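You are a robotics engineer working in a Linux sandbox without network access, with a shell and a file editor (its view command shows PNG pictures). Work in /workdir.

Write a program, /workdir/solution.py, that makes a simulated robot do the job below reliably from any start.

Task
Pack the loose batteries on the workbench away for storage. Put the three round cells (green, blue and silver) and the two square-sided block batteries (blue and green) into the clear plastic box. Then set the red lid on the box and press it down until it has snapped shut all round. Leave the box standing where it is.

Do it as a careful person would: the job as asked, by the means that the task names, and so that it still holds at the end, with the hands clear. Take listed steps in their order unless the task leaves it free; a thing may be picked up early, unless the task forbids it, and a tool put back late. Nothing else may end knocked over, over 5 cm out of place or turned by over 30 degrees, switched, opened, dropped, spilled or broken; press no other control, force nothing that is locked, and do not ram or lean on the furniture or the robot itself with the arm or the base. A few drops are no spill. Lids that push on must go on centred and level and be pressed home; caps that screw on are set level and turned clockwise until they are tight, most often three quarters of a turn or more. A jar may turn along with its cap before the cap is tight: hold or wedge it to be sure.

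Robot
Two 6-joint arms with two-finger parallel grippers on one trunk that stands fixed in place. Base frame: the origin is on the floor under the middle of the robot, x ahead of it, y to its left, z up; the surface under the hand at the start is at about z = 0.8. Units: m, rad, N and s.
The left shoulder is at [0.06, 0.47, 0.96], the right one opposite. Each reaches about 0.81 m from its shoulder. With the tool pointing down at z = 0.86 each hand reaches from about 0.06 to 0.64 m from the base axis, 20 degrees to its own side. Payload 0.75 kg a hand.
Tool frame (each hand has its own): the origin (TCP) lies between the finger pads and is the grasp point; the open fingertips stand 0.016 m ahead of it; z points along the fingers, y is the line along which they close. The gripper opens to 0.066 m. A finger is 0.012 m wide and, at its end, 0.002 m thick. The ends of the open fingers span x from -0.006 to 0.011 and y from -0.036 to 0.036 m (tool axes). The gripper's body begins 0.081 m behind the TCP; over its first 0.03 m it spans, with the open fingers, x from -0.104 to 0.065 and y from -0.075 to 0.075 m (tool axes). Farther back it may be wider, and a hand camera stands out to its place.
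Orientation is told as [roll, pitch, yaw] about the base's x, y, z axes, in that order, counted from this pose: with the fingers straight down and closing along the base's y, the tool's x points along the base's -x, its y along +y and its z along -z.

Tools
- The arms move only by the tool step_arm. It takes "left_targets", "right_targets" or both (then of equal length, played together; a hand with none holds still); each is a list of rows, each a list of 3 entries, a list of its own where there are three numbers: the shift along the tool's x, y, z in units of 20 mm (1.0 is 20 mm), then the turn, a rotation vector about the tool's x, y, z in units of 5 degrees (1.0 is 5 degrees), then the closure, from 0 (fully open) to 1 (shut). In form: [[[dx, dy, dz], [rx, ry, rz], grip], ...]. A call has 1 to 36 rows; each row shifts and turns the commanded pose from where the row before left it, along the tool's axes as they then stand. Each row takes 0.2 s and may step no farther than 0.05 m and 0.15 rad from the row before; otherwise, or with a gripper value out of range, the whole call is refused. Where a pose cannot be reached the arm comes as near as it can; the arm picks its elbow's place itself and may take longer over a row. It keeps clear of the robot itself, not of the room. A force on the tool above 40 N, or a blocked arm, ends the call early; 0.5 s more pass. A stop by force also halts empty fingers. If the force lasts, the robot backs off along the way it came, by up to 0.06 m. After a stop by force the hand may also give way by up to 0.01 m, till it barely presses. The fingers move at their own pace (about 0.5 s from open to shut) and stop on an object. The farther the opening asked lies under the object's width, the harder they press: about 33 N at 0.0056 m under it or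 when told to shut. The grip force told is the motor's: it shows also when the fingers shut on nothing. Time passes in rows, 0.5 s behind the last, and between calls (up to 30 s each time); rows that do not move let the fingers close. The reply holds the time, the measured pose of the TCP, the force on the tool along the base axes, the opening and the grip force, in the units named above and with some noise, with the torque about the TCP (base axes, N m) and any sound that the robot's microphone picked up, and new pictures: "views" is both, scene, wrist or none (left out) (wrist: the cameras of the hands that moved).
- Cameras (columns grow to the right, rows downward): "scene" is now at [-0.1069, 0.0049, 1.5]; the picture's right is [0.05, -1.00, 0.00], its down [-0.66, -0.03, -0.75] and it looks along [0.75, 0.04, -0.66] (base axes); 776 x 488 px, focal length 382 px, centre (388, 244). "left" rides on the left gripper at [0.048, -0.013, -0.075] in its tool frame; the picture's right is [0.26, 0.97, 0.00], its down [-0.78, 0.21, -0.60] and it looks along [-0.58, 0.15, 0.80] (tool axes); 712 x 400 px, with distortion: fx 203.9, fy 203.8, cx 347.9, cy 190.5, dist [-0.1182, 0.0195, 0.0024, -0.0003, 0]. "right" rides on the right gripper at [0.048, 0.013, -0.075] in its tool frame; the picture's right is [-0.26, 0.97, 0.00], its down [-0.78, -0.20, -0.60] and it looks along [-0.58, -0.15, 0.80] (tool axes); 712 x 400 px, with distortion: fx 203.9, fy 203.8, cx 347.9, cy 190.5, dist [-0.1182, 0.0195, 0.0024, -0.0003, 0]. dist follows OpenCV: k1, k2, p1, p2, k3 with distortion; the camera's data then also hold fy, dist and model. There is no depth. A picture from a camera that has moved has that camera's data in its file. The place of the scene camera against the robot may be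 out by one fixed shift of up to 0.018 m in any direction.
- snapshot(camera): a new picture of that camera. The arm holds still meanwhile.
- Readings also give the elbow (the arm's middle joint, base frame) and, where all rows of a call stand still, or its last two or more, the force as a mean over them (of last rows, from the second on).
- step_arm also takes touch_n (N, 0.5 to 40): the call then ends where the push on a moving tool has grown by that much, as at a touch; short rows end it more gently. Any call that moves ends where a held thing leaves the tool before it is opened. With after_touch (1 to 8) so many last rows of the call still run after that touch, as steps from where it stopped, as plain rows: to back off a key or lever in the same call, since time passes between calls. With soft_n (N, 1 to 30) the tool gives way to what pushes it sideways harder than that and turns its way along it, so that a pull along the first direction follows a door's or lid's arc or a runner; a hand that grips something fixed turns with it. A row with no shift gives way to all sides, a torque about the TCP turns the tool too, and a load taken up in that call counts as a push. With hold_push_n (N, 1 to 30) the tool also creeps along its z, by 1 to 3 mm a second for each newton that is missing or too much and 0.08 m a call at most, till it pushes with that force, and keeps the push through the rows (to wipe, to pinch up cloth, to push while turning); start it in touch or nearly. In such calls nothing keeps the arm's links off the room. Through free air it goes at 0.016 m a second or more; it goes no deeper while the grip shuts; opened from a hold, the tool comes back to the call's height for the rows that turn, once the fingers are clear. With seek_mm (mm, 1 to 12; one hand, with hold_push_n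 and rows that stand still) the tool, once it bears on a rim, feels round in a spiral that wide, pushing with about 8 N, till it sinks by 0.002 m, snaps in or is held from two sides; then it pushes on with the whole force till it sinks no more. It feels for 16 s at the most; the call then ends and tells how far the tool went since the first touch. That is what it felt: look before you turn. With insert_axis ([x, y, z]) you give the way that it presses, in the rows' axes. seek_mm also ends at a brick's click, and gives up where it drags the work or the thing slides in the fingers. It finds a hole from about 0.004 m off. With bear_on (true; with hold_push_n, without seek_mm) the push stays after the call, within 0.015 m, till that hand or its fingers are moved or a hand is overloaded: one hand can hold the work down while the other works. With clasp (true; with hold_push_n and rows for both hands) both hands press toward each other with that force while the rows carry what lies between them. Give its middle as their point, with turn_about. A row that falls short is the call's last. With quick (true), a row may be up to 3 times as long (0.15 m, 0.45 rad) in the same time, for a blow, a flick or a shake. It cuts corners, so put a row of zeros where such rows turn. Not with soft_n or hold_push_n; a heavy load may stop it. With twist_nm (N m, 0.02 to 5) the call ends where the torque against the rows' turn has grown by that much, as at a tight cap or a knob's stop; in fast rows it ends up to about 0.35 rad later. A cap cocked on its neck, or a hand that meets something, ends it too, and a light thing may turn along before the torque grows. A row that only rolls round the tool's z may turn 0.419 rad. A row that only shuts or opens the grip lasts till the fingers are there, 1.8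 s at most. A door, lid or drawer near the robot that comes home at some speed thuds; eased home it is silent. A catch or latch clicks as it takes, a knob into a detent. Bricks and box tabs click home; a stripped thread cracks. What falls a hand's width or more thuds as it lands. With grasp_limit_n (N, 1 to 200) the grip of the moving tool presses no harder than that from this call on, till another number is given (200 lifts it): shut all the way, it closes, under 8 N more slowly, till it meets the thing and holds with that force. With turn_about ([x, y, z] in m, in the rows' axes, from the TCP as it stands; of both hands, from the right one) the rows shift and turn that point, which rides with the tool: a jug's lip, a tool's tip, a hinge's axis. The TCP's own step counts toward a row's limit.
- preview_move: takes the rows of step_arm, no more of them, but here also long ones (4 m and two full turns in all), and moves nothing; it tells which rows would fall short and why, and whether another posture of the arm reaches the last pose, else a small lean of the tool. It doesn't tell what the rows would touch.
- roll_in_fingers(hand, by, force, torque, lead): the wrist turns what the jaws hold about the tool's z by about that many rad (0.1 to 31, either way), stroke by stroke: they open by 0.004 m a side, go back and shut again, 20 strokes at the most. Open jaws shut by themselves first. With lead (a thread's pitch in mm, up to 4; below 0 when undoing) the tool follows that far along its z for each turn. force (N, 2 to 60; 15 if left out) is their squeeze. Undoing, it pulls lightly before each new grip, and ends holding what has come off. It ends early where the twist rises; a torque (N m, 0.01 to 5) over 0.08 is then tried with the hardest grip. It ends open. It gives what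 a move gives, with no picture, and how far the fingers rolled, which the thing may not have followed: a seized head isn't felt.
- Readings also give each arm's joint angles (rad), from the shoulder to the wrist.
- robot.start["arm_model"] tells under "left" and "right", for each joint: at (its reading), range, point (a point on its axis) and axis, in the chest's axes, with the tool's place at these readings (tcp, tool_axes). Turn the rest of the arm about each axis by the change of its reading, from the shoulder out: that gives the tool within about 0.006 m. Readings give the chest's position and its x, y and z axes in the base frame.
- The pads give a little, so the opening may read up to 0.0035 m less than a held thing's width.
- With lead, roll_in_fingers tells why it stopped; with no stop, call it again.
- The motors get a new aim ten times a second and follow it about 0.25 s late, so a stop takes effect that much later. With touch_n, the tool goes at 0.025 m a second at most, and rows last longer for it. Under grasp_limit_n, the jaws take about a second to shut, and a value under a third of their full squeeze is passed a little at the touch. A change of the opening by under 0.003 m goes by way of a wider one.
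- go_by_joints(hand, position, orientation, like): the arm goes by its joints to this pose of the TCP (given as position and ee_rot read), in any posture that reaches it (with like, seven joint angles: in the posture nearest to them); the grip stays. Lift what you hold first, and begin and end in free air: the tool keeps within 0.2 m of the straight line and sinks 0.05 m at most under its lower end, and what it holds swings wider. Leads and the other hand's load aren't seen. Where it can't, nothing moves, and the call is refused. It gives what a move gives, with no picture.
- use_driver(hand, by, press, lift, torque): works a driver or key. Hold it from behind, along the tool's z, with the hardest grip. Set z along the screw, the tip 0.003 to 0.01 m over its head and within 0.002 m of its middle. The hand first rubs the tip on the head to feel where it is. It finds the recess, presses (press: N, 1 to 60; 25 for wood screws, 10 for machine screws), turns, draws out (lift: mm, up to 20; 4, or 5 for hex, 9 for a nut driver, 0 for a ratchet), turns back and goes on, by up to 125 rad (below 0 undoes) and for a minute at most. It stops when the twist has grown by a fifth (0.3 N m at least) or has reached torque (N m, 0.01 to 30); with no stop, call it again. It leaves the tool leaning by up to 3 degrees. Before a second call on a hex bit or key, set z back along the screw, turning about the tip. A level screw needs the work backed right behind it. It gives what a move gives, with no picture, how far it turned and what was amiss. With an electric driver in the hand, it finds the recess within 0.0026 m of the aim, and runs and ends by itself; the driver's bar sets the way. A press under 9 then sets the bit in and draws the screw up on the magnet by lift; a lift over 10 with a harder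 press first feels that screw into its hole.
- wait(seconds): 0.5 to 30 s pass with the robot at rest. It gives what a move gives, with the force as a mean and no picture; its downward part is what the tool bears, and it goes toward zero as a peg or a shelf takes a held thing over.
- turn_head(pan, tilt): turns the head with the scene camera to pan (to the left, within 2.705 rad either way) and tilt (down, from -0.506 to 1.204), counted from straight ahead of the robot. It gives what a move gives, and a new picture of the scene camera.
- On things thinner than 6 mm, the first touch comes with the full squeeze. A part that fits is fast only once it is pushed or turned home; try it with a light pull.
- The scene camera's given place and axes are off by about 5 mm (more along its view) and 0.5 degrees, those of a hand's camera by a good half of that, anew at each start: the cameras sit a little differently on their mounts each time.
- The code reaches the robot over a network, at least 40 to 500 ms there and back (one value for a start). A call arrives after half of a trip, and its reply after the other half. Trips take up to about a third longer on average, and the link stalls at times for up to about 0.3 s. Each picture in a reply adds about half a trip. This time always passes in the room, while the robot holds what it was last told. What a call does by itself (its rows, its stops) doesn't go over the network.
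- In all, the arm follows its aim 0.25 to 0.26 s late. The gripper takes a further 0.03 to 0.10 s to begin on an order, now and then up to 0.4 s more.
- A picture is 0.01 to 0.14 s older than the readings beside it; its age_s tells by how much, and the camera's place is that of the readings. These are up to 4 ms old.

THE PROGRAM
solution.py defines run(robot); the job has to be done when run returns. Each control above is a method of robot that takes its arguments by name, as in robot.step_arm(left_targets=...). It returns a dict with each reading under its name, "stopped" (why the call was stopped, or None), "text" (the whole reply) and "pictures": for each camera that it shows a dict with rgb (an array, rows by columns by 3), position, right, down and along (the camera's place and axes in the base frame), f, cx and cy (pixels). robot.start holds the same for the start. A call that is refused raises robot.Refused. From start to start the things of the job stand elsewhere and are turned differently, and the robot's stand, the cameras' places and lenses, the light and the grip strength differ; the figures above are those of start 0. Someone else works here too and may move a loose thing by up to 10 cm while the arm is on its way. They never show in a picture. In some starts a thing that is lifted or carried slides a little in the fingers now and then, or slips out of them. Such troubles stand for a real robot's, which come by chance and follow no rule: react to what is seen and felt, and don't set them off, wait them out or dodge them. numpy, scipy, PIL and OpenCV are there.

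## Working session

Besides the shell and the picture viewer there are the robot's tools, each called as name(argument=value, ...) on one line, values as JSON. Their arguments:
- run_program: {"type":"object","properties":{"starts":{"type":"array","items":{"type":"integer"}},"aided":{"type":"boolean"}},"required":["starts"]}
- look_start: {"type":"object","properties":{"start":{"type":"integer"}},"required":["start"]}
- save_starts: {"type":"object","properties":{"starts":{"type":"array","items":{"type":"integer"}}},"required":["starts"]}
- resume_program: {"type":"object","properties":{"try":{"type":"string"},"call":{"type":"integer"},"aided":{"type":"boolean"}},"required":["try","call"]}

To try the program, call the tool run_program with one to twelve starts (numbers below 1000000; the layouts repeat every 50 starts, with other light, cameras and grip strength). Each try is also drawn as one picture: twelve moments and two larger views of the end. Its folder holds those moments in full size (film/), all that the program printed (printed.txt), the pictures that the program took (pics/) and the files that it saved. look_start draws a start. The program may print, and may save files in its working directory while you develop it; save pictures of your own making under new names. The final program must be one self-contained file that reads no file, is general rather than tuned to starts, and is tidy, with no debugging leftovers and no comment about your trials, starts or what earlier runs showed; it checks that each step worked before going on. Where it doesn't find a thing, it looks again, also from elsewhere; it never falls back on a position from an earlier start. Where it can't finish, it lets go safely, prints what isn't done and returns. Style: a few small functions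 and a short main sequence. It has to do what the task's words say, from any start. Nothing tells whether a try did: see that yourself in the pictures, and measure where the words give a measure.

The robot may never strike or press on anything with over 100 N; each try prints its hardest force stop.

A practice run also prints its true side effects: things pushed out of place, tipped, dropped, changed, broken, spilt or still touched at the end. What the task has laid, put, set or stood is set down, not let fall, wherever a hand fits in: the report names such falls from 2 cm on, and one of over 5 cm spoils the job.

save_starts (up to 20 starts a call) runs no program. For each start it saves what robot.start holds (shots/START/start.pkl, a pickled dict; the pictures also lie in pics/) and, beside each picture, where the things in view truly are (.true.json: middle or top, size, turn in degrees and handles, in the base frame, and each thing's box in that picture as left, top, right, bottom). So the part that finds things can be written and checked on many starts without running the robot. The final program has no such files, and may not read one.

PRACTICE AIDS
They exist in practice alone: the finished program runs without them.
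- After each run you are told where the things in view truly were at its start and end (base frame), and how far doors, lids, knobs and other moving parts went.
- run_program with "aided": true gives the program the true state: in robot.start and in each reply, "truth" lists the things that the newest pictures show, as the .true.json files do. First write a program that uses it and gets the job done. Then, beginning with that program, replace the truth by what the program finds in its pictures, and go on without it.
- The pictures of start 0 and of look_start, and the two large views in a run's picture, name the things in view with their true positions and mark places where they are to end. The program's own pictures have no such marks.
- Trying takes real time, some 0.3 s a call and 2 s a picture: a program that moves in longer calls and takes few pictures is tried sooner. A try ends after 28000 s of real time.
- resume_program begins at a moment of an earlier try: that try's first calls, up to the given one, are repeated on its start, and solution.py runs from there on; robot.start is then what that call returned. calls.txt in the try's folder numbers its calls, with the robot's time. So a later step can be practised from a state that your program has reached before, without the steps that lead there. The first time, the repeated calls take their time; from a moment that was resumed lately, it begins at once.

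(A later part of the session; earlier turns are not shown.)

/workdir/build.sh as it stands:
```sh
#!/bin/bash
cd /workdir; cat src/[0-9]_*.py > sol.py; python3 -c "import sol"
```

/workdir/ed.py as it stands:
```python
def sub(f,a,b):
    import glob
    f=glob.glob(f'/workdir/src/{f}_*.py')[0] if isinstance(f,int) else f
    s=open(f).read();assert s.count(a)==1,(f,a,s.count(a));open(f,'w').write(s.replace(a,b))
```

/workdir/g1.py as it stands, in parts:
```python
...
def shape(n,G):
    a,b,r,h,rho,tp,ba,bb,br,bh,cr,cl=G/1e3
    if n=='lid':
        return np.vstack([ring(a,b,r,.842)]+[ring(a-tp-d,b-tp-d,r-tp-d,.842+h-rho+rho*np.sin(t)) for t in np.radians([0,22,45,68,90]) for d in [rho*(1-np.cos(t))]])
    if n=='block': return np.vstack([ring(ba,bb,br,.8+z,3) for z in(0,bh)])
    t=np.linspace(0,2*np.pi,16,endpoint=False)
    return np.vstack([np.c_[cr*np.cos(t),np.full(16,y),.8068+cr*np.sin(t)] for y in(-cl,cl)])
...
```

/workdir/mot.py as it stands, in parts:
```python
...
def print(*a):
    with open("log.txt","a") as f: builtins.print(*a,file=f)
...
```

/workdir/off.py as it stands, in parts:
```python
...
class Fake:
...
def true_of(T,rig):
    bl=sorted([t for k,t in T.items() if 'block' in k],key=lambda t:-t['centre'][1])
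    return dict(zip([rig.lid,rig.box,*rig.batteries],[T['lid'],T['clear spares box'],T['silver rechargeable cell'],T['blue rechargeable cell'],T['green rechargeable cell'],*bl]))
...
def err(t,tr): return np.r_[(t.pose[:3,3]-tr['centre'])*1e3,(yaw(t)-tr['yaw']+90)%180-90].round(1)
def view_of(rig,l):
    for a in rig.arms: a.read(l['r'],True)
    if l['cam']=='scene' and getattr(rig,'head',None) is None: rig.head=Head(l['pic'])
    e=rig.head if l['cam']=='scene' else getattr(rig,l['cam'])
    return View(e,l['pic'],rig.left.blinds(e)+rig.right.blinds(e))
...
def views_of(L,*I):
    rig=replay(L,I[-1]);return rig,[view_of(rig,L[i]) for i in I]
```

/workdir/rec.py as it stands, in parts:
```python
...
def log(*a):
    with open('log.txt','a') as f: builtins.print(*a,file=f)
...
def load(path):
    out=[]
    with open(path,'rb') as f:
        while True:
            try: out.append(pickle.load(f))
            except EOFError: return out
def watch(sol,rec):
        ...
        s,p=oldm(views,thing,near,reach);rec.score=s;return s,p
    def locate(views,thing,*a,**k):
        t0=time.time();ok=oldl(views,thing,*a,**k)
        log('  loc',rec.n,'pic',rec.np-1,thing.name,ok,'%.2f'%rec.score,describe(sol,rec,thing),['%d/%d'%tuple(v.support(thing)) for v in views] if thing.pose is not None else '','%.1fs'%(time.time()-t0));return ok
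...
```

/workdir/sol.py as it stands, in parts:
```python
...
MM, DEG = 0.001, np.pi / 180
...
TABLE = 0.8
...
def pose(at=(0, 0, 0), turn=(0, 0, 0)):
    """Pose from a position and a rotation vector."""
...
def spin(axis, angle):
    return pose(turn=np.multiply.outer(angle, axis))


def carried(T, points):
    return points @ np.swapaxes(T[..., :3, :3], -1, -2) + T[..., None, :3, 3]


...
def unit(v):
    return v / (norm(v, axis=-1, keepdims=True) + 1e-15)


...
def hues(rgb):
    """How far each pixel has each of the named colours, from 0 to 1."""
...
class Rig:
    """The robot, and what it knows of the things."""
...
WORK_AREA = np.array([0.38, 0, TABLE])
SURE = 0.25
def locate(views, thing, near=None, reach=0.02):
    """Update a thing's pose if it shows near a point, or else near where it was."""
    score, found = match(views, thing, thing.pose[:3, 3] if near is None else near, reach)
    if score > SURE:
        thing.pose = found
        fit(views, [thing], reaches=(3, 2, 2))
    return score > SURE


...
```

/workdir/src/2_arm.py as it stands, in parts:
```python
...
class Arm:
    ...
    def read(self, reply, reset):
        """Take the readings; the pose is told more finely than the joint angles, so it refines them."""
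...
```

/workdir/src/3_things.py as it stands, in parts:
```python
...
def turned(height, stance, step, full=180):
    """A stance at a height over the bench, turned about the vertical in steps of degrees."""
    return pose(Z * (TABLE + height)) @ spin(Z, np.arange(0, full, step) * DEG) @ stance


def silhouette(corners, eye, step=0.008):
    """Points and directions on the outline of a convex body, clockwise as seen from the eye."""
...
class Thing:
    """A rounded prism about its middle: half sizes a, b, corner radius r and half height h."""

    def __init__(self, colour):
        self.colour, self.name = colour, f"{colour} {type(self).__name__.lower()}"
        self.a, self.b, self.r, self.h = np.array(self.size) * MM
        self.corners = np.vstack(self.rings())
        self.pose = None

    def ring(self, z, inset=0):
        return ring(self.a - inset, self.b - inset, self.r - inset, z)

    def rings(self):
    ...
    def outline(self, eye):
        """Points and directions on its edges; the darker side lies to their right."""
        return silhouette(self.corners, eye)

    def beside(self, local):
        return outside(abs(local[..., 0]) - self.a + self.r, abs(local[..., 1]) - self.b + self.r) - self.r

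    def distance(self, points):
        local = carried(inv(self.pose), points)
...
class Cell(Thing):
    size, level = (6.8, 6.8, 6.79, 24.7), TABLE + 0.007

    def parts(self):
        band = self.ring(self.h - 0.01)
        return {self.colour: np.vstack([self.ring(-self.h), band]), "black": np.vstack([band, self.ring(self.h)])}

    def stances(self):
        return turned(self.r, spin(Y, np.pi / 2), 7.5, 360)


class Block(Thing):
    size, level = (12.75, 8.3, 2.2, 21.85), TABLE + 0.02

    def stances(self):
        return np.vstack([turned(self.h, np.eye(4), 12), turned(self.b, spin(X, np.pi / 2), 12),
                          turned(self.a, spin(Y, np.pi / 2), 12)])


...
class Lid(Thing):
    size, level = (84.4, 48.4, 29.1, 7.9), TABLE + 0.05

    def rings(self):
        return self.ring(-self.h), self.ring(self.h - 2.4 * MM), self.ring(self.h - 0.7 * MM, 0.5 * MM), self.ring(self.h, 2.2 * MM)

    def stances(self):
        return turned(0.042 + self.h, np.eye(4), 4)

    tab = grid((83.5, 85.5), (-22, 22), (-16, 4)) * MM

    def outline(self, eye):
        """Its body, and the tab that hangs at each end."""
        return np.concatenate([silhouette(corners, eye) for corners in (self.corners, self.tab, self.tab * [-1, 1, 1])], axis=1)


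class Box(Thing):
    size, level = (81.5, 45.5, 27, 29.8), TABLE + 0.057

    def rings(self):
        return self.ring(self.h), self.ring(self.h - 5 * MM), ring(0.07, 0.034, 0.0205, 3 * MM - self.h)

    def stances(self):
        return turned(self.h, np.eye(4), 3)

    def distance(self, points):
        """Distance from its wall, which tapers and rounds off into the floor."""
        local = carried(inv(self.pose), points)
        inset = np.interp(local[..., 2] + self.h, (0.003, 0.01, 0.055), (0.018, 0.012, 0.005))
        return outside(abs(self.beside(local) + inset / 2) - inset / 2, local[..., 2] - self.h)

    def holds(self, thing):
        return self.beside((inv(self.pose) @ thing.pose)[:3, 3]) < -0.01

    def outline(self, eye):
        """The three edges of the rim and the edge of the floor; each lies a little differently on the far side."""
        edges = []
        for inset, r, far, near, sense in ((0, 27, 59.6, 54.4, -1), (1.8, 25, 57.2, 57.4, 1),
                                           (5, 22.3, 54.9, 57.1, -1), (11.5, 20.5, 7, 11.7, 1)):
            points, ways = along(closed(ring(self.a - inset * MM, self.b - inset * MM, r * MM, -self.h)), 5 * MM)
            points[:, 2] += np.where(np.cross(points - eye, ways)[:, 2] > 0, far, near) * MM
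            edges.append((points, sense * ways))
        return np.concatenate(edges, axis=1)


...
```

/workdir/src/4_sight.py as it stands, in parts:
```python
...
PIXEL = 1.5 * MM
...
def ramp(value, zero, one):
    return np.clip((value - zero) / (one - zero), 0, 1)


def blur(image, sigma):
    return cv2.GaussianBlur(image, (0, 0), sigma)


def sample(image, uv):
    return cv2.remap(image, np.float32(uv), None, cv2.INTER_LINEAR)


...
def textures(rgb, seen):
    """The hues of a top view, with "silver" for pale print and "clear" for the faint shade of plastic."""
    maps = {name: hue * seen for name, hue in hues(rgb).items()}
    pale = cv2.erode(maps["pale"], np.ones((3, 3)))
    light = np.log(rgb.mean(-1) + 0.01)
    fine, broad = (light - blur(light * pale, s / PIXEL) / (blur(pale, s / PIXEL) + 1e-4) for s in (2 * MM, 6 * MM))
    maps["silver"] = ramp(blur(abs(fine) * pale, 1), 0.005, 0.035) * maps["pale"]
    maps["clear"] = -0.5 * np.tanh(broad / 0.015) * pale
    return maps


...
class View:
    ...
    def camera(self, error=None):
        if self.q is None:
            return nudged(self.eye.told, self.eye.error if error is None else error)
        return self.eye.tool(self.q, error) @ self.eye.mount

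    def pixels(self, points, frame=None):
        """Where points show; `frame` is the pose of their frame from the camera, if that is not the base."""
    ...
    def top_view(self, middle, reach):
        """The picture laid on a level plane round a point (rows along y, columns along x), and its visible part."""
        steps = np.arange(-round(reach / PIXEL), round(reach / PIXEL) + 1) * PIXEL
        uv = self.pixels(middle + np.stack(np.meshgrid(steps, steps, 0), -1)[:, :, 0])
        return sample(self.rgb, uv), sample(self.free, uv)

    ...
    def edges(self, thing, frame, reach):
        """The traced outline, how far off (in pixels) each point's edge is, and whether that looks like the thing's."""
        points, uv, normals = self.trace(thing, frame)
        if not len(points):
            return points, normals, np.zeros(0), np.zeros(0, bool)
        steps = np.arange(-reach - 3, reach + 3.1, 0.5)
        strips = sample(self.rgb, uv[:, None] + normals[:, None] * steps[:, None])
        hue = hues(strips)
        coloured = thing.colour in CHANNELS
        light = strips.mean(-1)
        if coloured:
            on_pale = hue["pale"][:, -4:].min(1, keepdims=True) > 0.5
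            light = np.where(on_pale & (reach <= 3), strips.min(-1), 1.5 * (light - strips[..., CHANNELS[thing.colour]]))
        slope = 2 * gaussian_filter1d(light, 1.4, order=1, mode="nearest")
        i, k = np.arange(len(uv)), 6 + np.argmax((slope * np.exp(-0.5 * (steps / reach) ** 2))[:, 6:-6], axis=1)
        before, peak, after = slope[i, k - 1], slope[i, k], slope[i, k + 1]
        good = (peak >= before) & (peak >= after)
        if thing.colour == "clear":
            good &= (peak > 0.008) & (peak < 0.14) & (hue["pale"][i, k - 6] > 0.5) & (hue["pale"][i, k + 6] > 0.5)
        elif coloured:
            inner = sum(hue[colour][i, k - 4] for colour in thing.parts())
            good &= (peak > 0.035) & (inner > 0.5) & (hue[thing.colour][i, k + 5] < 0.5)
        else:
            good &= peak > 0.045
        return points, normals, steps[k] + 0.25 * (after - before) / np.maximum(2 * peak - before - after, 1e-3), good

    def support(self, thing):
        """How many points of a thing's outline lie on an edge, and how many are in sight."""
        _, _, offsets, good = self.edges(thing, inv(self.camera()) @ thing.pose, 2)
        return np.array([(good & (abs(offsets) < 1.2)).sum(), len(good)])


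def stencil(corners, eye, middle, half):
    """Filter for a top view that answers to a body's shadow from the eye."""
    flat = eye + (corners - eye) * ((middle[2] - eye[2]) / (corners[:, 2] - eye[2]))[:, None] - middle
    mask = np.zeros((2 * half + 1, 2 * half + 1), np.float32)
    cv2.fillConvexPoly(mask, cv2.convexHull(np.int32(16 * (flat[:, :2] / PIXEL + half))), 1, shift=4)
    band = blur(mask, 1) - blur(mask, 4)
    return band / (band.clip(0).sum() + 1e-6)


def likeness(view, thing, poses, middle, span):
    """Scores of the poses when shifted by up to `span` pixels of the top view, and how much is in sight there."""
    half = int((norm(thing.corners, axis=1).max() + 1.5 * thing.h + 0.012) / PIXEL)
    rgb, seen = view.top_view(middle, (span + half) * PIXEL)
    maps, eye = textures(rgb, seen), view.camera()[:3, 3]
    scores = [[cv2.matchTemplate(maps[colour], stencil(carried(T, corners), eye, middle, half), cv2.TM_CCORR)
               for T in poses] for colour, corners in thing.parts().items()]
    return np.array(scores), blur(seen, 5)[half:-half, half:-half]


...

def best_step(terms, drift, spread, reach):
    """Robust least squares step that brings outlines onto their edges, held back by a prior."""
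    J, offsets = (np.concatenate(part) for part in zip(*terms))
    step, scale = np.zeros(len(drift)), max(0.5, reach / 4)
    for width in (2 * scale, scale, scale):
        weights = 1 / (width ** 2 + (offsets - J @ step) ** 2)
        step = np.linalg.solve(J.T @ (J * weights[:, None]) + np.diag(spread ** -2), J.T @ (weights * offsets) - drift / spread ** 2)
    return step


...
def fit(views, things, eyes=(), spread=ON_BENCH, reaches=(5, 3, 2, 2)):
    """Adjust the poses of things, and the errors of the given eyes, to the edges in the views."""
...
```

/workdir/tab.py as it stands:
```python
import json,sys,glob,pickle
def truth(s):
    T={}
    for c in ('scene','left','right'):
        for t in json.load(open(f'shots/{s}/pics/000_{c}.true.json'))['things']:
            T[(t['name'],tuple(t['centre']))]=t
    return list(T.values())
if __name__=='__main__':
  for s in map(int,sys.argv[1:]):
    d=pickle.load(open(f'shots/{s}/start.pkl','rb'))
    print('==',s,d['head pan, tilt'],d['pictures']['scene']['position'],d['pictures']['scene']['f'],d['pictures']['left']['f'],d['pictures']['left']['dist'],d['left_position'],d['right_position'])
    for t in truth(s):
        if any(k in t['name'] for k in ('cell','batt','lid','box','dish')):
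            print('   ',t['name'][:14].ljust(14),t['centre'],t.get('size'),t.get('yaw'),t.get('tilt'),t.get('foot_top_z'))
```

```bash
cd /workdir && python3 - <<'E'
from ed import sub
import re
s=open('src/4_sight.py').read()
a=s.index('def likeness');b=s.index('def best_step')
s=s[:a]+'''def likeness(views, colour, corners, poses, span):
    """How well a part shows its colour in each pose, shifted by up to `span` pixels of the top view."""
    middle = np.r_[poses[0, :2, 3], carried(poses[0], corners)[:, 2].mean()]
    half = int((norm(corners, axis=1).max() + 0.035) / PIXEL)
    scores = sight = 0
    for view in views:
        rgb, seen = view.top_view(middle, (span + half) * PIXEL)
        texture, eye = textures(rgb, seen)[colour], view.camera()[:3, 3]
        scores += np.array([cv2.matchTemplate(texture, stencil(carried(T, corners), eye, middle, half), cv2.TM_CCORR)
                            for T in poses])
        sight += blur(seen, half / 6)[half:-half, half:-half]
    return scores.clip(0) / np.maximum(sight, 1)


def match(views, thing, stance, near, reach):
    """Score and pose of the best likeness of a thing, in one of its stances, within reach of a point."""
    for span in (round(reach / PIXEL), 6):
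        poses = pose([*near[:2], 0]) @ stance
        scores = [likeness(views, colour, corners, poses, span) for colour, corners in thing.parts().items()]
        scores = np.prod(scores, axis=0) ** (1 / len(scores))
        scores *= norm(np.indices(scores.shape[1:]) - span, axis=0) <= span
        k, row, column = np.unravel_index(scores.argmax(), scores.shape)
        found = pose(np.array([column - span, row - span, 0]) * PIXEL) @ poses[k]
        near = found[:3, 3]
    return scores.max(), found


'''+s[b:]
s=s.replace('''    maps["clear"] = -0.5 * np.tanh(broad / 0.015) * pale
''','''    maps["clear"] = -0.5 * np.tanh(broad / 0.015) * pale
    maps["light"] = -maps["clear"]
''')
open('src/4_sight.py','w').write(s)
sub(3,'size, level = (6.8, 6.8, 6.79, 24.7), TABLE + 0.007','size = 6.8, 6.8, 6.79, 24.7')
sub(3,'size, level = (12.75, 8.3, 2.2, 21.85), TABLE + 0.02','size = 12.75, 8.3, 2.2, 21.85')
sub(3,'size, level = (84.4, 48.4, 29.1, 7.9), TABLE + 0.05','size = 84.4, 48.4, 29.1, 7.9')
sub(3,'size, level = (81.5, 45.5, 27, 29.8), TABLE + 0.057','size = 81.5, 45.5, 27, 29.8')
sub(3,'return turned(self.r, spin(Y, np.pi / 2), 7.5, 360)','return [turned(self.r, spin(Y, np.pi / 2), 7.5, 360)]')
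sub(3,'''np.vstack([turned(self.h, np.eye(4), 12), turned(self.b, spin(X, np.pi / 2), 12),
                          turned(self.a, spin(Y, np.pi / 2), 12)])''','[turned(self.h, np.eye(4), 12), turned(self.b, spin(X, np.pi / 2), 12), turned(self.a, spin(Y, np.pi / 2), 12)]')
sub(3,'return turned(0.042 + self.h, np.eye(4), 4)','return [turned(0.042 + self.h, np.eye(4), 4)]')
sub(3,'''        return turned(self.h, np.eye(4), 3)
''','''        return [turned(self.h, np.eye(4), 3)]

    def parts(self):
        return {"clear": self.corners, "light": ring(0.07, 0.034, 0.0205, 9 * MM - self.h)}
''')
sub(6,'''    score, found = match(views, thing, thing.pose[:3, 3] if near is None else near, reach)
    if score > SURE:
        thing.pose = found
        fit(views, [thing], reaches=(3, 2, 2))
    return score > SURE
''','''    before = thing.pose
    near = before[:3, 3] if near is None else near
    scores, poses = zip(*(match(views, thing, stance, near, reach) for stance in thing.stances()))
    if max(scores) < SURE:
        return False
    trials = []
    for thing.pose in poses + (before,) * (before is not None):
        fit(views, [thing])
        trials.append((support(views, thing), thing.pose))
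    thing.pose = max(trials, key=lambda trial: trial[0])[1]
    return True
''')
sub(6,'def locate(','''def support(views, thing):
    """The share of a thing's outline in sight that lies on edges."""
    found, in_sight = sum(view.support(thing) for view in views)
    return found / (in_sight + 5)


def locate(''')
E
./build.sh; cat > t9.py <<'E'
from off import *
# box: wide match + fit against truth, on all logged pairs
for run in sorted(glob.glob('runs/021_*')):
    L=load(run+'/log.pkl');out=[];shift=None
    for i,l in enumerate(L):
        if l['cam']!='scene' or i<2: continue
        I=[i] if i==2 or L[i-1]['cam']=='scene' else [i-1,i]
        rig,V=views_of(L,*I);tr=l['T']['clear spares box'];b=rig.box
        if i>2 and shift is None: shift=b.pose[:3,3]-tr['centre']
        c=tr['centre']+(shift if i>2 else np.zeros(3))
        s,b.pose=match(V,b,b.stances()[0],WORK_AREA if i==2 else c+[.04,.04,0],.35 if i==2 else .12);e0=np.linalg.norm(b.pose[:2,3]-c[:2])*1e3
        fit(V,[b]);s1=support(V,b);e=np.linalg.norm(b.pose[:2,3]-c[:2])*1e3
        b.pose=pose([c[0]+.002,c[1]-.001,.8298],Z*(tr['yaw']+.5)*DEG);fit(V,[b]);e2=np.linalg.norm(b.pose[:2,3]-c[:2])*1e3
        out.append('%s%.2f e%d>%d s%.2f'%('H' if any(a.held for a in rig.arms) else '',s,e0,e,s1)+(' (prev e%d s%.2f)'%(e2,support(V,b)) if i>2 and (e>2 or e2>2) else ''))
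    print(run[-6:],' | '.join(out),flush=True)
E
time python3 t9.py
```

```text
start0 0.41 e6>6 s0.61 | 0.41 e0>0 s0.60 | 0.22 e3>3 s0.50 (prev e3 s0.51) | H0.10 e135>136 s0.14 (prev e3 s0.49) | 0.24 e3>3 s0.59 (prev e3 s0.56) | 0.17 e44>44 s0.16 (prev e3 s0.51) | H0.11 e40>39 s0.17 (prev e3 s0.46)
start1 0.19 e338>333 s0.10 | 0.18 e51>50 s0.35 (prev e0 s0.61) | 0.24 e9>10 s0.43 (prev e6 s0.36) | H0.24 e9>9 s0.48 (prev e4 s0.33) | 0.30 e9>9 s0.62 (prev e4 s0.45) | 0.11 e51>51 s0.24 (prev e9 s0.53) | H0.24 e11>9 s0.51 (prev e3 s0.31) | 0.30 e9>9 s0.65 (prev e4 s0.45) | 0.31 e9>9 s0.58 (prev e9 s0.56) | H0.21 e9>9 s0.49 (prev e3 s0.32) | 0.29 e9>8 s0.64 (prev e4 s0.42) | 0.31 e9>9 s0.66 (prev e9 s0.64) | H0.25 e9>9 s0.56 (prev e4 s0.36) | 0.25 e9>9 s0.61 (prev e4 s0.42) | 0.26 e9>9 s0.60 (prev e9 s0.64) | H0.21 e9>9 s0.52 (prev e9 s0.49) | 0.25 e8>8 s0.60 (prev e4 s0.41) | 0.21 e8>9 s0.54 (prev e4 s0.43)
start3 0.34 e11>11 s0.63 | 0.15 e12>17 s0.11 (prev e6 s0.11)
start4 0.16 e50>50 s0.22 | 0.18 e19>8 s0.32 (prev e0 s0.50) | 0.22 e20>20 s0.38 (prev e5 s0.22) | H0.11 e131>130 s0.12 (prev e2 s0.17) | 0.29 e22>20 s0.58 (prev e6 s0.17) | 0.22 e20>20 s0.35 (prev e4 s0.19) | H0.23 e22>21 s0.47 (prev e4 s0.16) | 0.29 e22>21 s0.60 (prev e4 s0.14) | 0.30 e20>21 s0.41 (prev e5 s0.21) | H0.18 e23>21 s0.45 (prev e1 s0.14) | 0.29 e22>21 s0.58 (prev e5 s0.16) | 0.35 e22>21 s0.50 (prev e7 s0.33) | 0.32 e22>21 s0.51 (prev e9 s0.33) | 0.35 e22>21 s0.48 (prev e8 s0.30) | 0.32 e22>21 s0.50 (prev e8 s0.32) | H0.18 e72>72 s0.23 (prev e2 s0.15) | 0.30 e22>21 s0.57 (prev e3 s0.16) | 0.28 e20>20 s0.41 (prev e3 s0.16) | 0.29 e20>21 s0.45 (prev e7 s0.28) | H0.19 e25>24 s0.31 (prev e3 s0.15) | 0.22 e23>22 s0.39 (prev e3 s0.14) | 0.29 e22>20 s0.45 (prev e6 s0.31)
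start5 0.40 e10>10 s0.64 | 0.40 e1>0 s0.65 | 0.27 e3>3 s0.53 (prev e3 s0.53) | H0.23 e3>3 s0.54 (prev e1 s0.28) | 0.22 e3>4 s0.61 (prev e1 s0.40) | 0.27 e3>4 s0.53 (prev e4 s0.52) | H0.32 e3>4 s0.56 (prev e2 s0.19) | 0.19 e3>3 s0.62 (prev e2 s0.37) | 0.26 e4>3 s0.66 (prev e3 s0.67) | H0.22 e2>3 s0.53 (prev e1 s0.26) | 0.19 e4>4 s0.60 (prev e3 s0.58) | 0.35 e3>3 s0.58 (prev e3 s0.57) | 0.35 e3>3 s0.61 (prev e3 s0.60)
start6 0.30 e19>19 s0.70 | 0.30 e0>0 s0.71 | 0.24 e18>19 s0.54 (prev e1 s0.35) | H0.14 e20>19 s0.36 (prev e1 s0.31) | 0.26 e20>19 s0.66 (prev e3 s0.39) | 0.23 e20>19 s0.55 (prev e1 s0.35) | H0.15 e19>19 s0.39 (prev e2 s0.28) | 0.25 e18>18 s0.65 (prev e3 s0.36) | 0.26 e18>18 s0.62 (prev e3 s0.43) | H0.21 e18>18 s0.50 (prev e3 s0.22) | 0.26 e18>18 s0.65 (prev e3 s0.34) | 0.20 e18>18 s0.46 (prev e5 s0.29) | H0.35 e18>18 s0.58 (prev e1 s0.27) | 0.26 e18>18 s0.66 (prev e4 s0.37) | 0.15 e20>19 s0.45 (prev e4 s0.27) | 0.15 e18>18 s0.57 (prev e4 s0.35) | H0.17 e19>18 s0.36 (prev e2 s0.17) | 0.23 e18>18 s0.56 (prev e2 s0.30) | 0.28 e18>18 s0.62 (prev e3 s0.39)
start7 0.35 e13>12 s0.67 | 0.34 e1>0 s0.65 | 0.08 e31>29 s0.26 (prev e1 s0.22) | H0.10 e115>114 s0.22 (prev e1 s0.21) | 0.30 e9>9 s0.64 (prev e2 s0.20) | 0.22 e11>9 s0.56 (prev e2 s0.32) | H0.09 e121>121 s0.25 (prev e2 s0.25) | 0.25 e11>10 s0.62 (prev e1 s0.21) | 0.26 e9>10 s0.58 (prev e3 s0.33) | H0.12 e4>3 s0.34 (prev e1 s0.20) | 0.26 e9>10 s0.64 (prev e1 s0.22) | 0.10 e97>96 s0.25 (prev e4 s0.29) | H0.24 e9>10 s0.56 (prev e1 s0.20) | 0.24 e9>9 s0.61 (prev e2 s0.23) | 0.25 e9>10 s0.57 (prev e1 s0.24) | H0.32 e9>10 s0.62 (prev e1 s0.26) | 0.25 e9>9 s0.61 (prev e2 s0.20) | 0.28 e9>10 s0.67 (prev e3 s0.36)
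start8 0.25 e9>10 s0.60 | 0.25 e1>0 s0.60 | 0.18 e20>18 s0.34 (prev e4 s0.19) | H0.18 e17>16 s0.36 (prev e3 s0.17) | 0.15 e65>64 s0.15 (prev e4 s0.20) | 0.11 e46>45 s0.15 (prev e8 s0.30) | H0.17 e63>64 s0.26 (prev e3 s0.17) | 0.17 e21>20 s0.36 (prev e3 s0.19) | 0.21 e22>20 s0.36 (prev e4 s0.28) | H0.18 e16>14 s0.51 (prev e2 s0.19) | 0.21 e16>14 s0.52 (prev e2 s0.20) | 0.28 e14>14 s0.52 (prev e3 s0.28) | H0.31 e14>14 s0.43 (prev e3 s0.23) | 0.19 e17>17 s0.37 (prev e4 s0.22) | 0.27 e16>14 s0.58 (prev e11 s0.38) | H0.15 e16>16 s0.47 (prev e7 s0.30) | 0.20 e17>16 s0.55 (prev e5 s0.22) | 0.29 e16>14 s0.61 (prev e13 s0.58)
real	1m53.494s
user	1m50.262s
sys	0m2.278s
```

```bash
cd /workdir && cat > t9.py <<'E'
from off import *
import pickle,os
def cases():
  out=[]
  for run in sorted(glob.glob('runs/021_*')):
    L=load(run+'/log.pkl');shift=None
    for i,l in enumerate(L):
        if l['cam']!='scene' or i<2 or i==3: continue
        I=[i] if i==2 or L[i-1]['cam']=='scene' else [i-1,i]
        rig,V=views_of(L,*I);tr=l['T']['clear spares box'];b=rig.box
        if i>2 and shift is None: shift=b.pose[:3,3]-tr['centre']
        c=tr['centre']+(shift if i>2 else np.zeros(3));H=any(a.held for a in rig.arms)
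        if i==2 or H or i%12==11: yield run[-1],('W' if i==2 else 'H' if H else 'I'),rig,V,c,tr['yaw']
def maps(rgb,seen,P,kind):
    pale=cv2.erode(hues(rgb)['pale']*seen,np.ones((3,3)));light=np.log(rgb.mean(-1)+.01)
    nb=lambda s:blur(light*pale,s/P)/(blur(pale,s/P)+1e-4)
    s1,s2,g=kind
    f=(nb(s1*MM) if s1 else light)-nb(s2*MM)
    return -np.tanh(f/g)*pale
def dip(b,T,eye,middle,half,P,d,rings):
    p,w=b.outline(carried(inv(T),eye[None])[0])
    if rings==3: k=p[:,2]>0;p,w=p[k],w[k]
    p=carried(T,p);w=w@T[:3,:3].T
    flat=(eye+(p-eye)*((middle[2]-eye[2])/(p[:,2]-eye[2]))[:,None]-middle)[:,:2];n=np.c_[w[:,1],-w[:,0]]
    m=np.zeros((2*half+1,)*2,np.float32)
    for s in(1,-1):
      for t in (-1.7,0,1.7):
        u=(flat+s*d*MM*n+t*MM*w[:,:2])/P+half;i=np.floor(u).astype(int).clip(0,2*half-1);f=(u-i).clip(0,1)
        for a in(0,1):
            for c in(0,1): np.add.at(m,(i[:,1]+c,i[:,0]+a),s*abs(1-a-f[:,0])*abs(1-c-f[:,1]))
    return m/len(p)/6
def search(V,b,near,reach,P,kind,d,rings,step):
    span=round(reach/P);half=int((.09 if rings==3 else .12)/P);middle=np.r_[near[:2],.857];poses=pose([*near[:2],0])@turned(b.h,np.eye(4),step);S=0;N=0;sol.PIXEL=P
    for v in V:
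        rgb,seen=v.top_view(middle,(span+half)*P);m=maps(rgb,seen,P,kind);eye=v.camera()[:3,3]
        S=S+np.array([cv2.matchTemplate(m,dip(b,T,eye,middle,half,P,d,rings),cv2.TM_CCORR) for T in poses])
    sol.PIXEL=1.5*MM
    M=S.max(0);r,c=np.unravel_index(M.argmax(),M.shape);far=norm(np.indices(M.shape)-np.array([r,c])[:,None,None],axis=0)*P>.012
    return M.max(),M[far].max(),middle[:2]+P*np.array([c-span,r-span])
if __name__=='__main__':
  C=list(cases())
  for cfg in eval(sys.argv[1]):
    R={};t0=time.time()
    for s,k,rig,V,c,y in C:
        a,b,p=search(V,rig.box,WORK_AREA if k=='W' else c+[.04,.04,0],.3 if k=='W' else .12,*cfg)
        R.setdefault(k,[]).append((a,a/b,norm(p-c[:2])<(.022 if k=='W' else .006)))
    print(cfg,'%.0fs'%(time.time()-t0))
    for k,r in R.items(): r=np.array(r);print('   ',k,int(r[:,2].sum()),'/',len(r),'score',np.percentile(r[:,0],[0,50]),'ratio',np.percentile(r[:,1],[0,20,50]),flush=True)
E
(python3 t9.py "[(.0015,(0,2,.008),1.2,3,2),(.0015,(0,3,.015),1.5,3,2)]" &  python3 t9.py "[(.0015,(0,2,.008),1.2,4,2),(.0015,(0,1.5,.008),1.,3,2)]"; wait)
```

```text
(0.0015, (0, 2, 0.008), 1.2, 3, 2) 24s
    W 8 / 8 score [0.4  0.52] ratio [1.44 1.79 1.84]
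    H 29 / 30 score [0.19 0.53] ratio [1.07 1.58 1.78]
    I 17 / 17 score [0.67 0.8 ] ratio [1.47 1.6  1.94]
(0.0015, (0, 2, 0.008), 1.2, 4, 2) 40s
    W 8 / 8 score [0.34 0.44] ratio [1.56 1.69 1.83]
    H 29 / 30 score [0.16 0.42] ratio [1.02 1.39 1.67]
    I 17 / 17 score [0.51 0.64] ratio [1.29 1.55 1.87]
(0.0015, (0, 3, 0.015), 1.5, 3, 2) 27s
    W 8 / 8 score [0.36 0.52] ratio [1.45 1.78 1.82]
    H 30 / 30 score [0.18 0.55] ratio [1.04 1.65 1.87]
    I 17 / 17 score [0.7  0.83] ratio [1.5  1.64 1.98]
(0.0015, (0, 1.5, 0.008), 1.0, 3, 2) 25s
    W 8 / 8 score [0.32 0.44] ratio [1.41 1.8  1.85]
    H 29 / 30 score [0.16 0.44] ratio [1.18 1.53 1.72]
    I 17 / 17 score [0.55 0.69] ratio [1.4  1.59 1.91]
```

```bash
cd /workdir && python3 - <<'E'
from ed import sub
s=open('src/4_sight.py').read()
a=s.index('def stencil');b=s.index('def best_step')
s=s[:a]+'''def stencil(thing, colour, T, eye, middle, half):
    """Filter for a top view that answers to the outline of one coloured part of a thing."""
    points, ways = thing.part(colour, (inv(T) @ pose(eye))[:3, 3])
    rays = carried(T, np.array([points, points + 1e-5 * ways])) - eye
    flat, ahead = (eye - middle + rays * (middle[2] - eye[2]) / rays[..., 2:])[..., :2]
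    right = unit(ahead - flat)[:, ::-1] * [1, -1]
    spots = np.vstack([flat + thing.grain * right, flat - thing.grain * right])
    x, y = np.exp(-1.4 * ((spots.T[..., None] - np.arange(-half, half + 1) * PIXEL) / thing.grain) ** 2)
    return np.float32(2 * (y.T * np.repeat([1, -1], len(flat))) @ x / (y.T @ x).sum())


def likeness(views, thing, colour, poses, span):
    """How well a part shows its colour in each pose, shifted by up to `span` pixels of the top view."""
    middle = poses[0, :3, 3] + thing.relief * Z
    half = int((norm(thing.corners, axis=1).max() + 0.025) / PIXEL)
    scores = sight = 0
    for view in views:
        rgb, seen = view.top_view(middle, (span + half) * PIXEL)
        texture, eye = textures(rgb, seen)[colour], view.camera()[:3, 3]
        scores += np.array([cv2.matchTemplate(texture, stencil(thing, colour, T, eye, middle, half), cv2.TM_CCORR)
                            for T in poses])
        sight += blur(seen, half / 6)[half:-half, half:-half]
    return scores.clip(0) / np.maximum(sight, 1)


def match(views, thing, stance, near, reach):
    """Score and pose of the best likeness of a thing, in one of its stances, within reach of a point."""
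    for span in (round(reach / PIXEL), 6):
        poses = pose([*near[:2], 0]) @ stance
        scores = np.prod([likeness(views, thing, colour, poses, span) for colour in thing.colours], axis=0)
        scores *= norm(np.indices(scores.shape[1:]) - span, axis=0) <= span
        k, row, column = np.unravel_index(scores.argmax(), scores.shape)
        found = pose(np.array([column - span, row - span, 0]) * PIXEL) @ poses[k]
        near = found[:3, 3]
    return scores.max() ** (1 / len(thing.colours)), found


'''+s[b:]
a=s.index('    fine, broad');b=s.index('    return maps')
s=s[:a]+'''    relief = (light - blur(light * pale, 1.5) / (blur(pale, 1.5) + 1e-4)) * pale
    maps["silver"] = ramp(blur(abs(relief), 1), 0.005, 0.038) * maps["pale"]
    maps["clear"] = -0.5 * np.tanh(relief / 0.01)
'''+s[b:]
s=s.replace('for colour in thing.parts())','for colour in thing.colours)')
open('src/4_sight.py','w').write(s)
sub(3,'''    def parts(self):
        """The colours that it shows, each with the corners of that part."""
        return {self.colour: self.corners}

''','')
sub(3,'''        return silhouette(self.corners, eye)
''','''        return silhouette(self.corners, eye)

    def part(self, colour, eye):
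        """The outline of the part that has one of its colours."""
        return self.outline(eye)
''')
sub(3,'''half height h."""
''','''half height h."""

    grain, relief, trim = 3 * MM, 0, ()
''')
sub(3,'''        self.a, self.b, self.r, self.h = np''','''        self.colours = (colour, *self.trim)
        self.a, self.b, self.r, self.h = np''')
sub(3,'''    def parts(self):
        band = self.ring(self.h - 0.01)
        return {self.colour: np.vstack([self.ring(-self.h), band]), "black": np.vstack([band, self.ring(self.h)])}
''','''    def part(self, colour, eye):
        end = self.ring(self.h if colour == "black" else -self.h)
        return silhouette(np.vstack([end, self.ring(self.h - 0.01)]), eye, 4 * MM)
''')
sub(3,'size = 6.8, 6.8, 6.79, 24.7','size, trim = (6.8, 6.8, 6.79, 24.7), ("black",)')
sub(3,'size = 81.5, 45.5, 27, 29.8','size, grain, relief = (81.5, 45.5, 27, 29.8), 1.4 * MM, 0.027')
sub(3,'''np.eye(4), 3)]

    def parts(self):
        return {"clear": self.corners, "light": ring(0.07, 0.034, 0.0205, 9 * MM - self.h)}
''','''np.eye(4), 2)]
''')
E
./build.sh; cat > t2.py <<'E'
from off import *
from tab import truth
import pickle
def heads():
    for run in sorted(glob.glob('runs/01[67]_*')+glob.glob('runs/021_start7')):
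        L=load(run+'/log.pkl');l=[x for x in L if x['cam']=='scene'][2];yield run[-7:],l
    for s in [*range(50,70),*range(100,120)]:
        d=pickle.load(open(f'shots/{s}/start.pkl','rb'));T={}
        for t in truth(s): T[t['name']+(str(t['centre']) if 'block' in t['name'] else '')]=t
        yield s,dict(r=d,cam='scene',pic=d['pictures']['scene'],T=T)
R={}
for n,(s,l) in enumerate(heads()):
    if n%2!=int(sys.argv[1]): continue
    rig=Rig(Fake(l['r']));v=view_of(rig,l)
    try: TR=true_of(l['T'],rig)
    except KeyError: continue
    for t,tr in TR.items():
        sc,t.pose=max((match([v],t,st,*((WORK_AREA,.33) if t in(rig.lid,rig.box) else (np.array(TR[rig.box]['centre']),.29))) for st in t.stances()),key=lambda x:x[0]);fit([v],[t]);su=support([v],t)
        e=err(t,tr);ok=norm(e[:2])<35;R.setdefault(t.name,[]).append((sc,su,ok))
        if not ok: print(s,t.name,'%.2f %.2f'%(sc,su),e,'visible',sample(v.free,v.pixels(np.array([tr['centre']]))[None]))
for k,r in R.items(): r=np.array(r);g=r[r[:,2]>0];print(k,len(g),'/',len(r),np.percentile(g[:,0],[0,10,50]),np.percentile(g[:,1],[0,10,50]))
E
time (python3 t2.py 0 > /tmp/a & python3 t2.py 1 >/tmp/b; wait; cat /tmp/a /tmp/b)
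```

```text
50 blue block 0.32 0.32 [-95.6  15.5 -15.7 -31.2] visible [[0.]]
56 green cell 0.19 0.33 [  68.9 -280.9   -0.2   50. ] visible [[1.]]
56 blue block 0.36 0.30 [ 43.1   1.2 -15.7   3.5] visible [[1.]]
62 green cell 0.24 0.30 [ -14.7 -106.9   -0.2  -84.3] visible [[0.]]
62 blue block 0.76 0.64 [55.3  2.8 -2.2 49. ] visible [[1.]]
62 green block 0.41 0.39 [-41.5   5.5  -2.1 -51.9] visible [[1.]]
64 blue block 0.74 0.59 [ 51.6 -29.7  -2.2 -41.4] visible [[1.]]
64 green block 0.47 0.22 [-31.1  47.4 -11.3 -71.3] visible [[1.]]
106 green block 0.27 0.25 [-53.4 272.1 -15.7  27. ] visible [[0.]]
112 blue block 0.74 0.57 [61.2 -6.3 -2.2 43. ] visible [[1.]]
112 green block 0.44 0.43 [-57.4  -4.6  -2.2 -45. ] visible [[1.]]
114 blue block 0.75 0.64 [ 52.4 -33.3  -2.2 -36.9] visible [[1.]]
114 green block 0.42 0.30 [-42.2  43.5  -2.2  39.6] visible [[1.]]
116 green block 0.25 0.21 [-21.3 267.6 -11.3  29.8] visible [[0.]]
red lid 27 / 27 [0.35 0.36 0.42] [0.31 0.42 0.49]
clear box 27 / 27 [0.27 0.36 0.44] [0.45 0.54 0.6 ]
silver cell 27 / 27 [0.45 0.47 0.51] [0.29 0.3  0.43]
blue cell 27 / 27 [0.48 0.51 0.55] [0.36 0.51 0.57]
green cell 25 / 27 [0.47 0.49 0.54] [0.36 0.42 0.5 ]
blue block 21 / 27 [0.36 0.61 0.74] [0.26 0.57 0.65]
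green block 21 / 27 [0.35 0.39 0.74] [0.18 0.3  0.65]
start12 blue block 0.71 0.57 [62.4 14.6 -2.2 -7.6] visible [[1.]]
start12 green block 0.47 0.43 [-57.6  16.5  -2.1 -40. ] visible [[1.]]
start14 blue block 0.81 0.73 [ 50.6 -44.2  -2.2 -41.3] visible [[1.]]
start14 green block 0.51 0.35 [-43.4  33.1  -2.1  40.2] visible [[1.]]
61 blue block 0.73 0.70 [34.2 13.9 -2.1 -3. ] visible [[1.]]
119 blue block 0.27 0.12 [-90.5   3.  -11.3  70.9] visible [[1.]]
red lid 27 / 27 [0.33 0.37 0.43] [0.34 0.39 0.49]
clear box 27 / 27 [0.17 0.27 0.45] [0.45 0.53 0.6 ]
silver cell 27 / 27 [0.45 0.47 0.52] [0.26 0.33 0.46]
blue cell 27 / 27 [0.49 0.52 0.56] [0.42 0.49 0.59]
green cell 27 / 27 [0.44 0.47 0.57] [0.36 0.41 0.52]
blue block 23 / 27 [0.43 0.61 0.77] [0.39 0.48 0.67]
green block 25 / 27 [0.54 0.56 0.72] [0.3  0.45 0.57]
real	3m43.989s
user	7m1.875s
sys	0m14.058s
```

```bash
cd /workdir && python3 - <<'E'
from off import *
ims=[]
for s in (6,11,12,14):
    l=[x for x in load(f'runs/017_start{s}/log.pkl') if x['cam']=='scene'][2];ims.append(l['pic']['rgb'][230:410,270:530,::-1])
cv2.imwrite('v/a.png',cv2.resize(np.vstack([np.hstack(ims[:2]),np.hstack(ims[2:])]),None,fx=2.2,fy=2.2,interpolation=cv2.INTER_CUBIC))
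E
```

```text
(no output)
```

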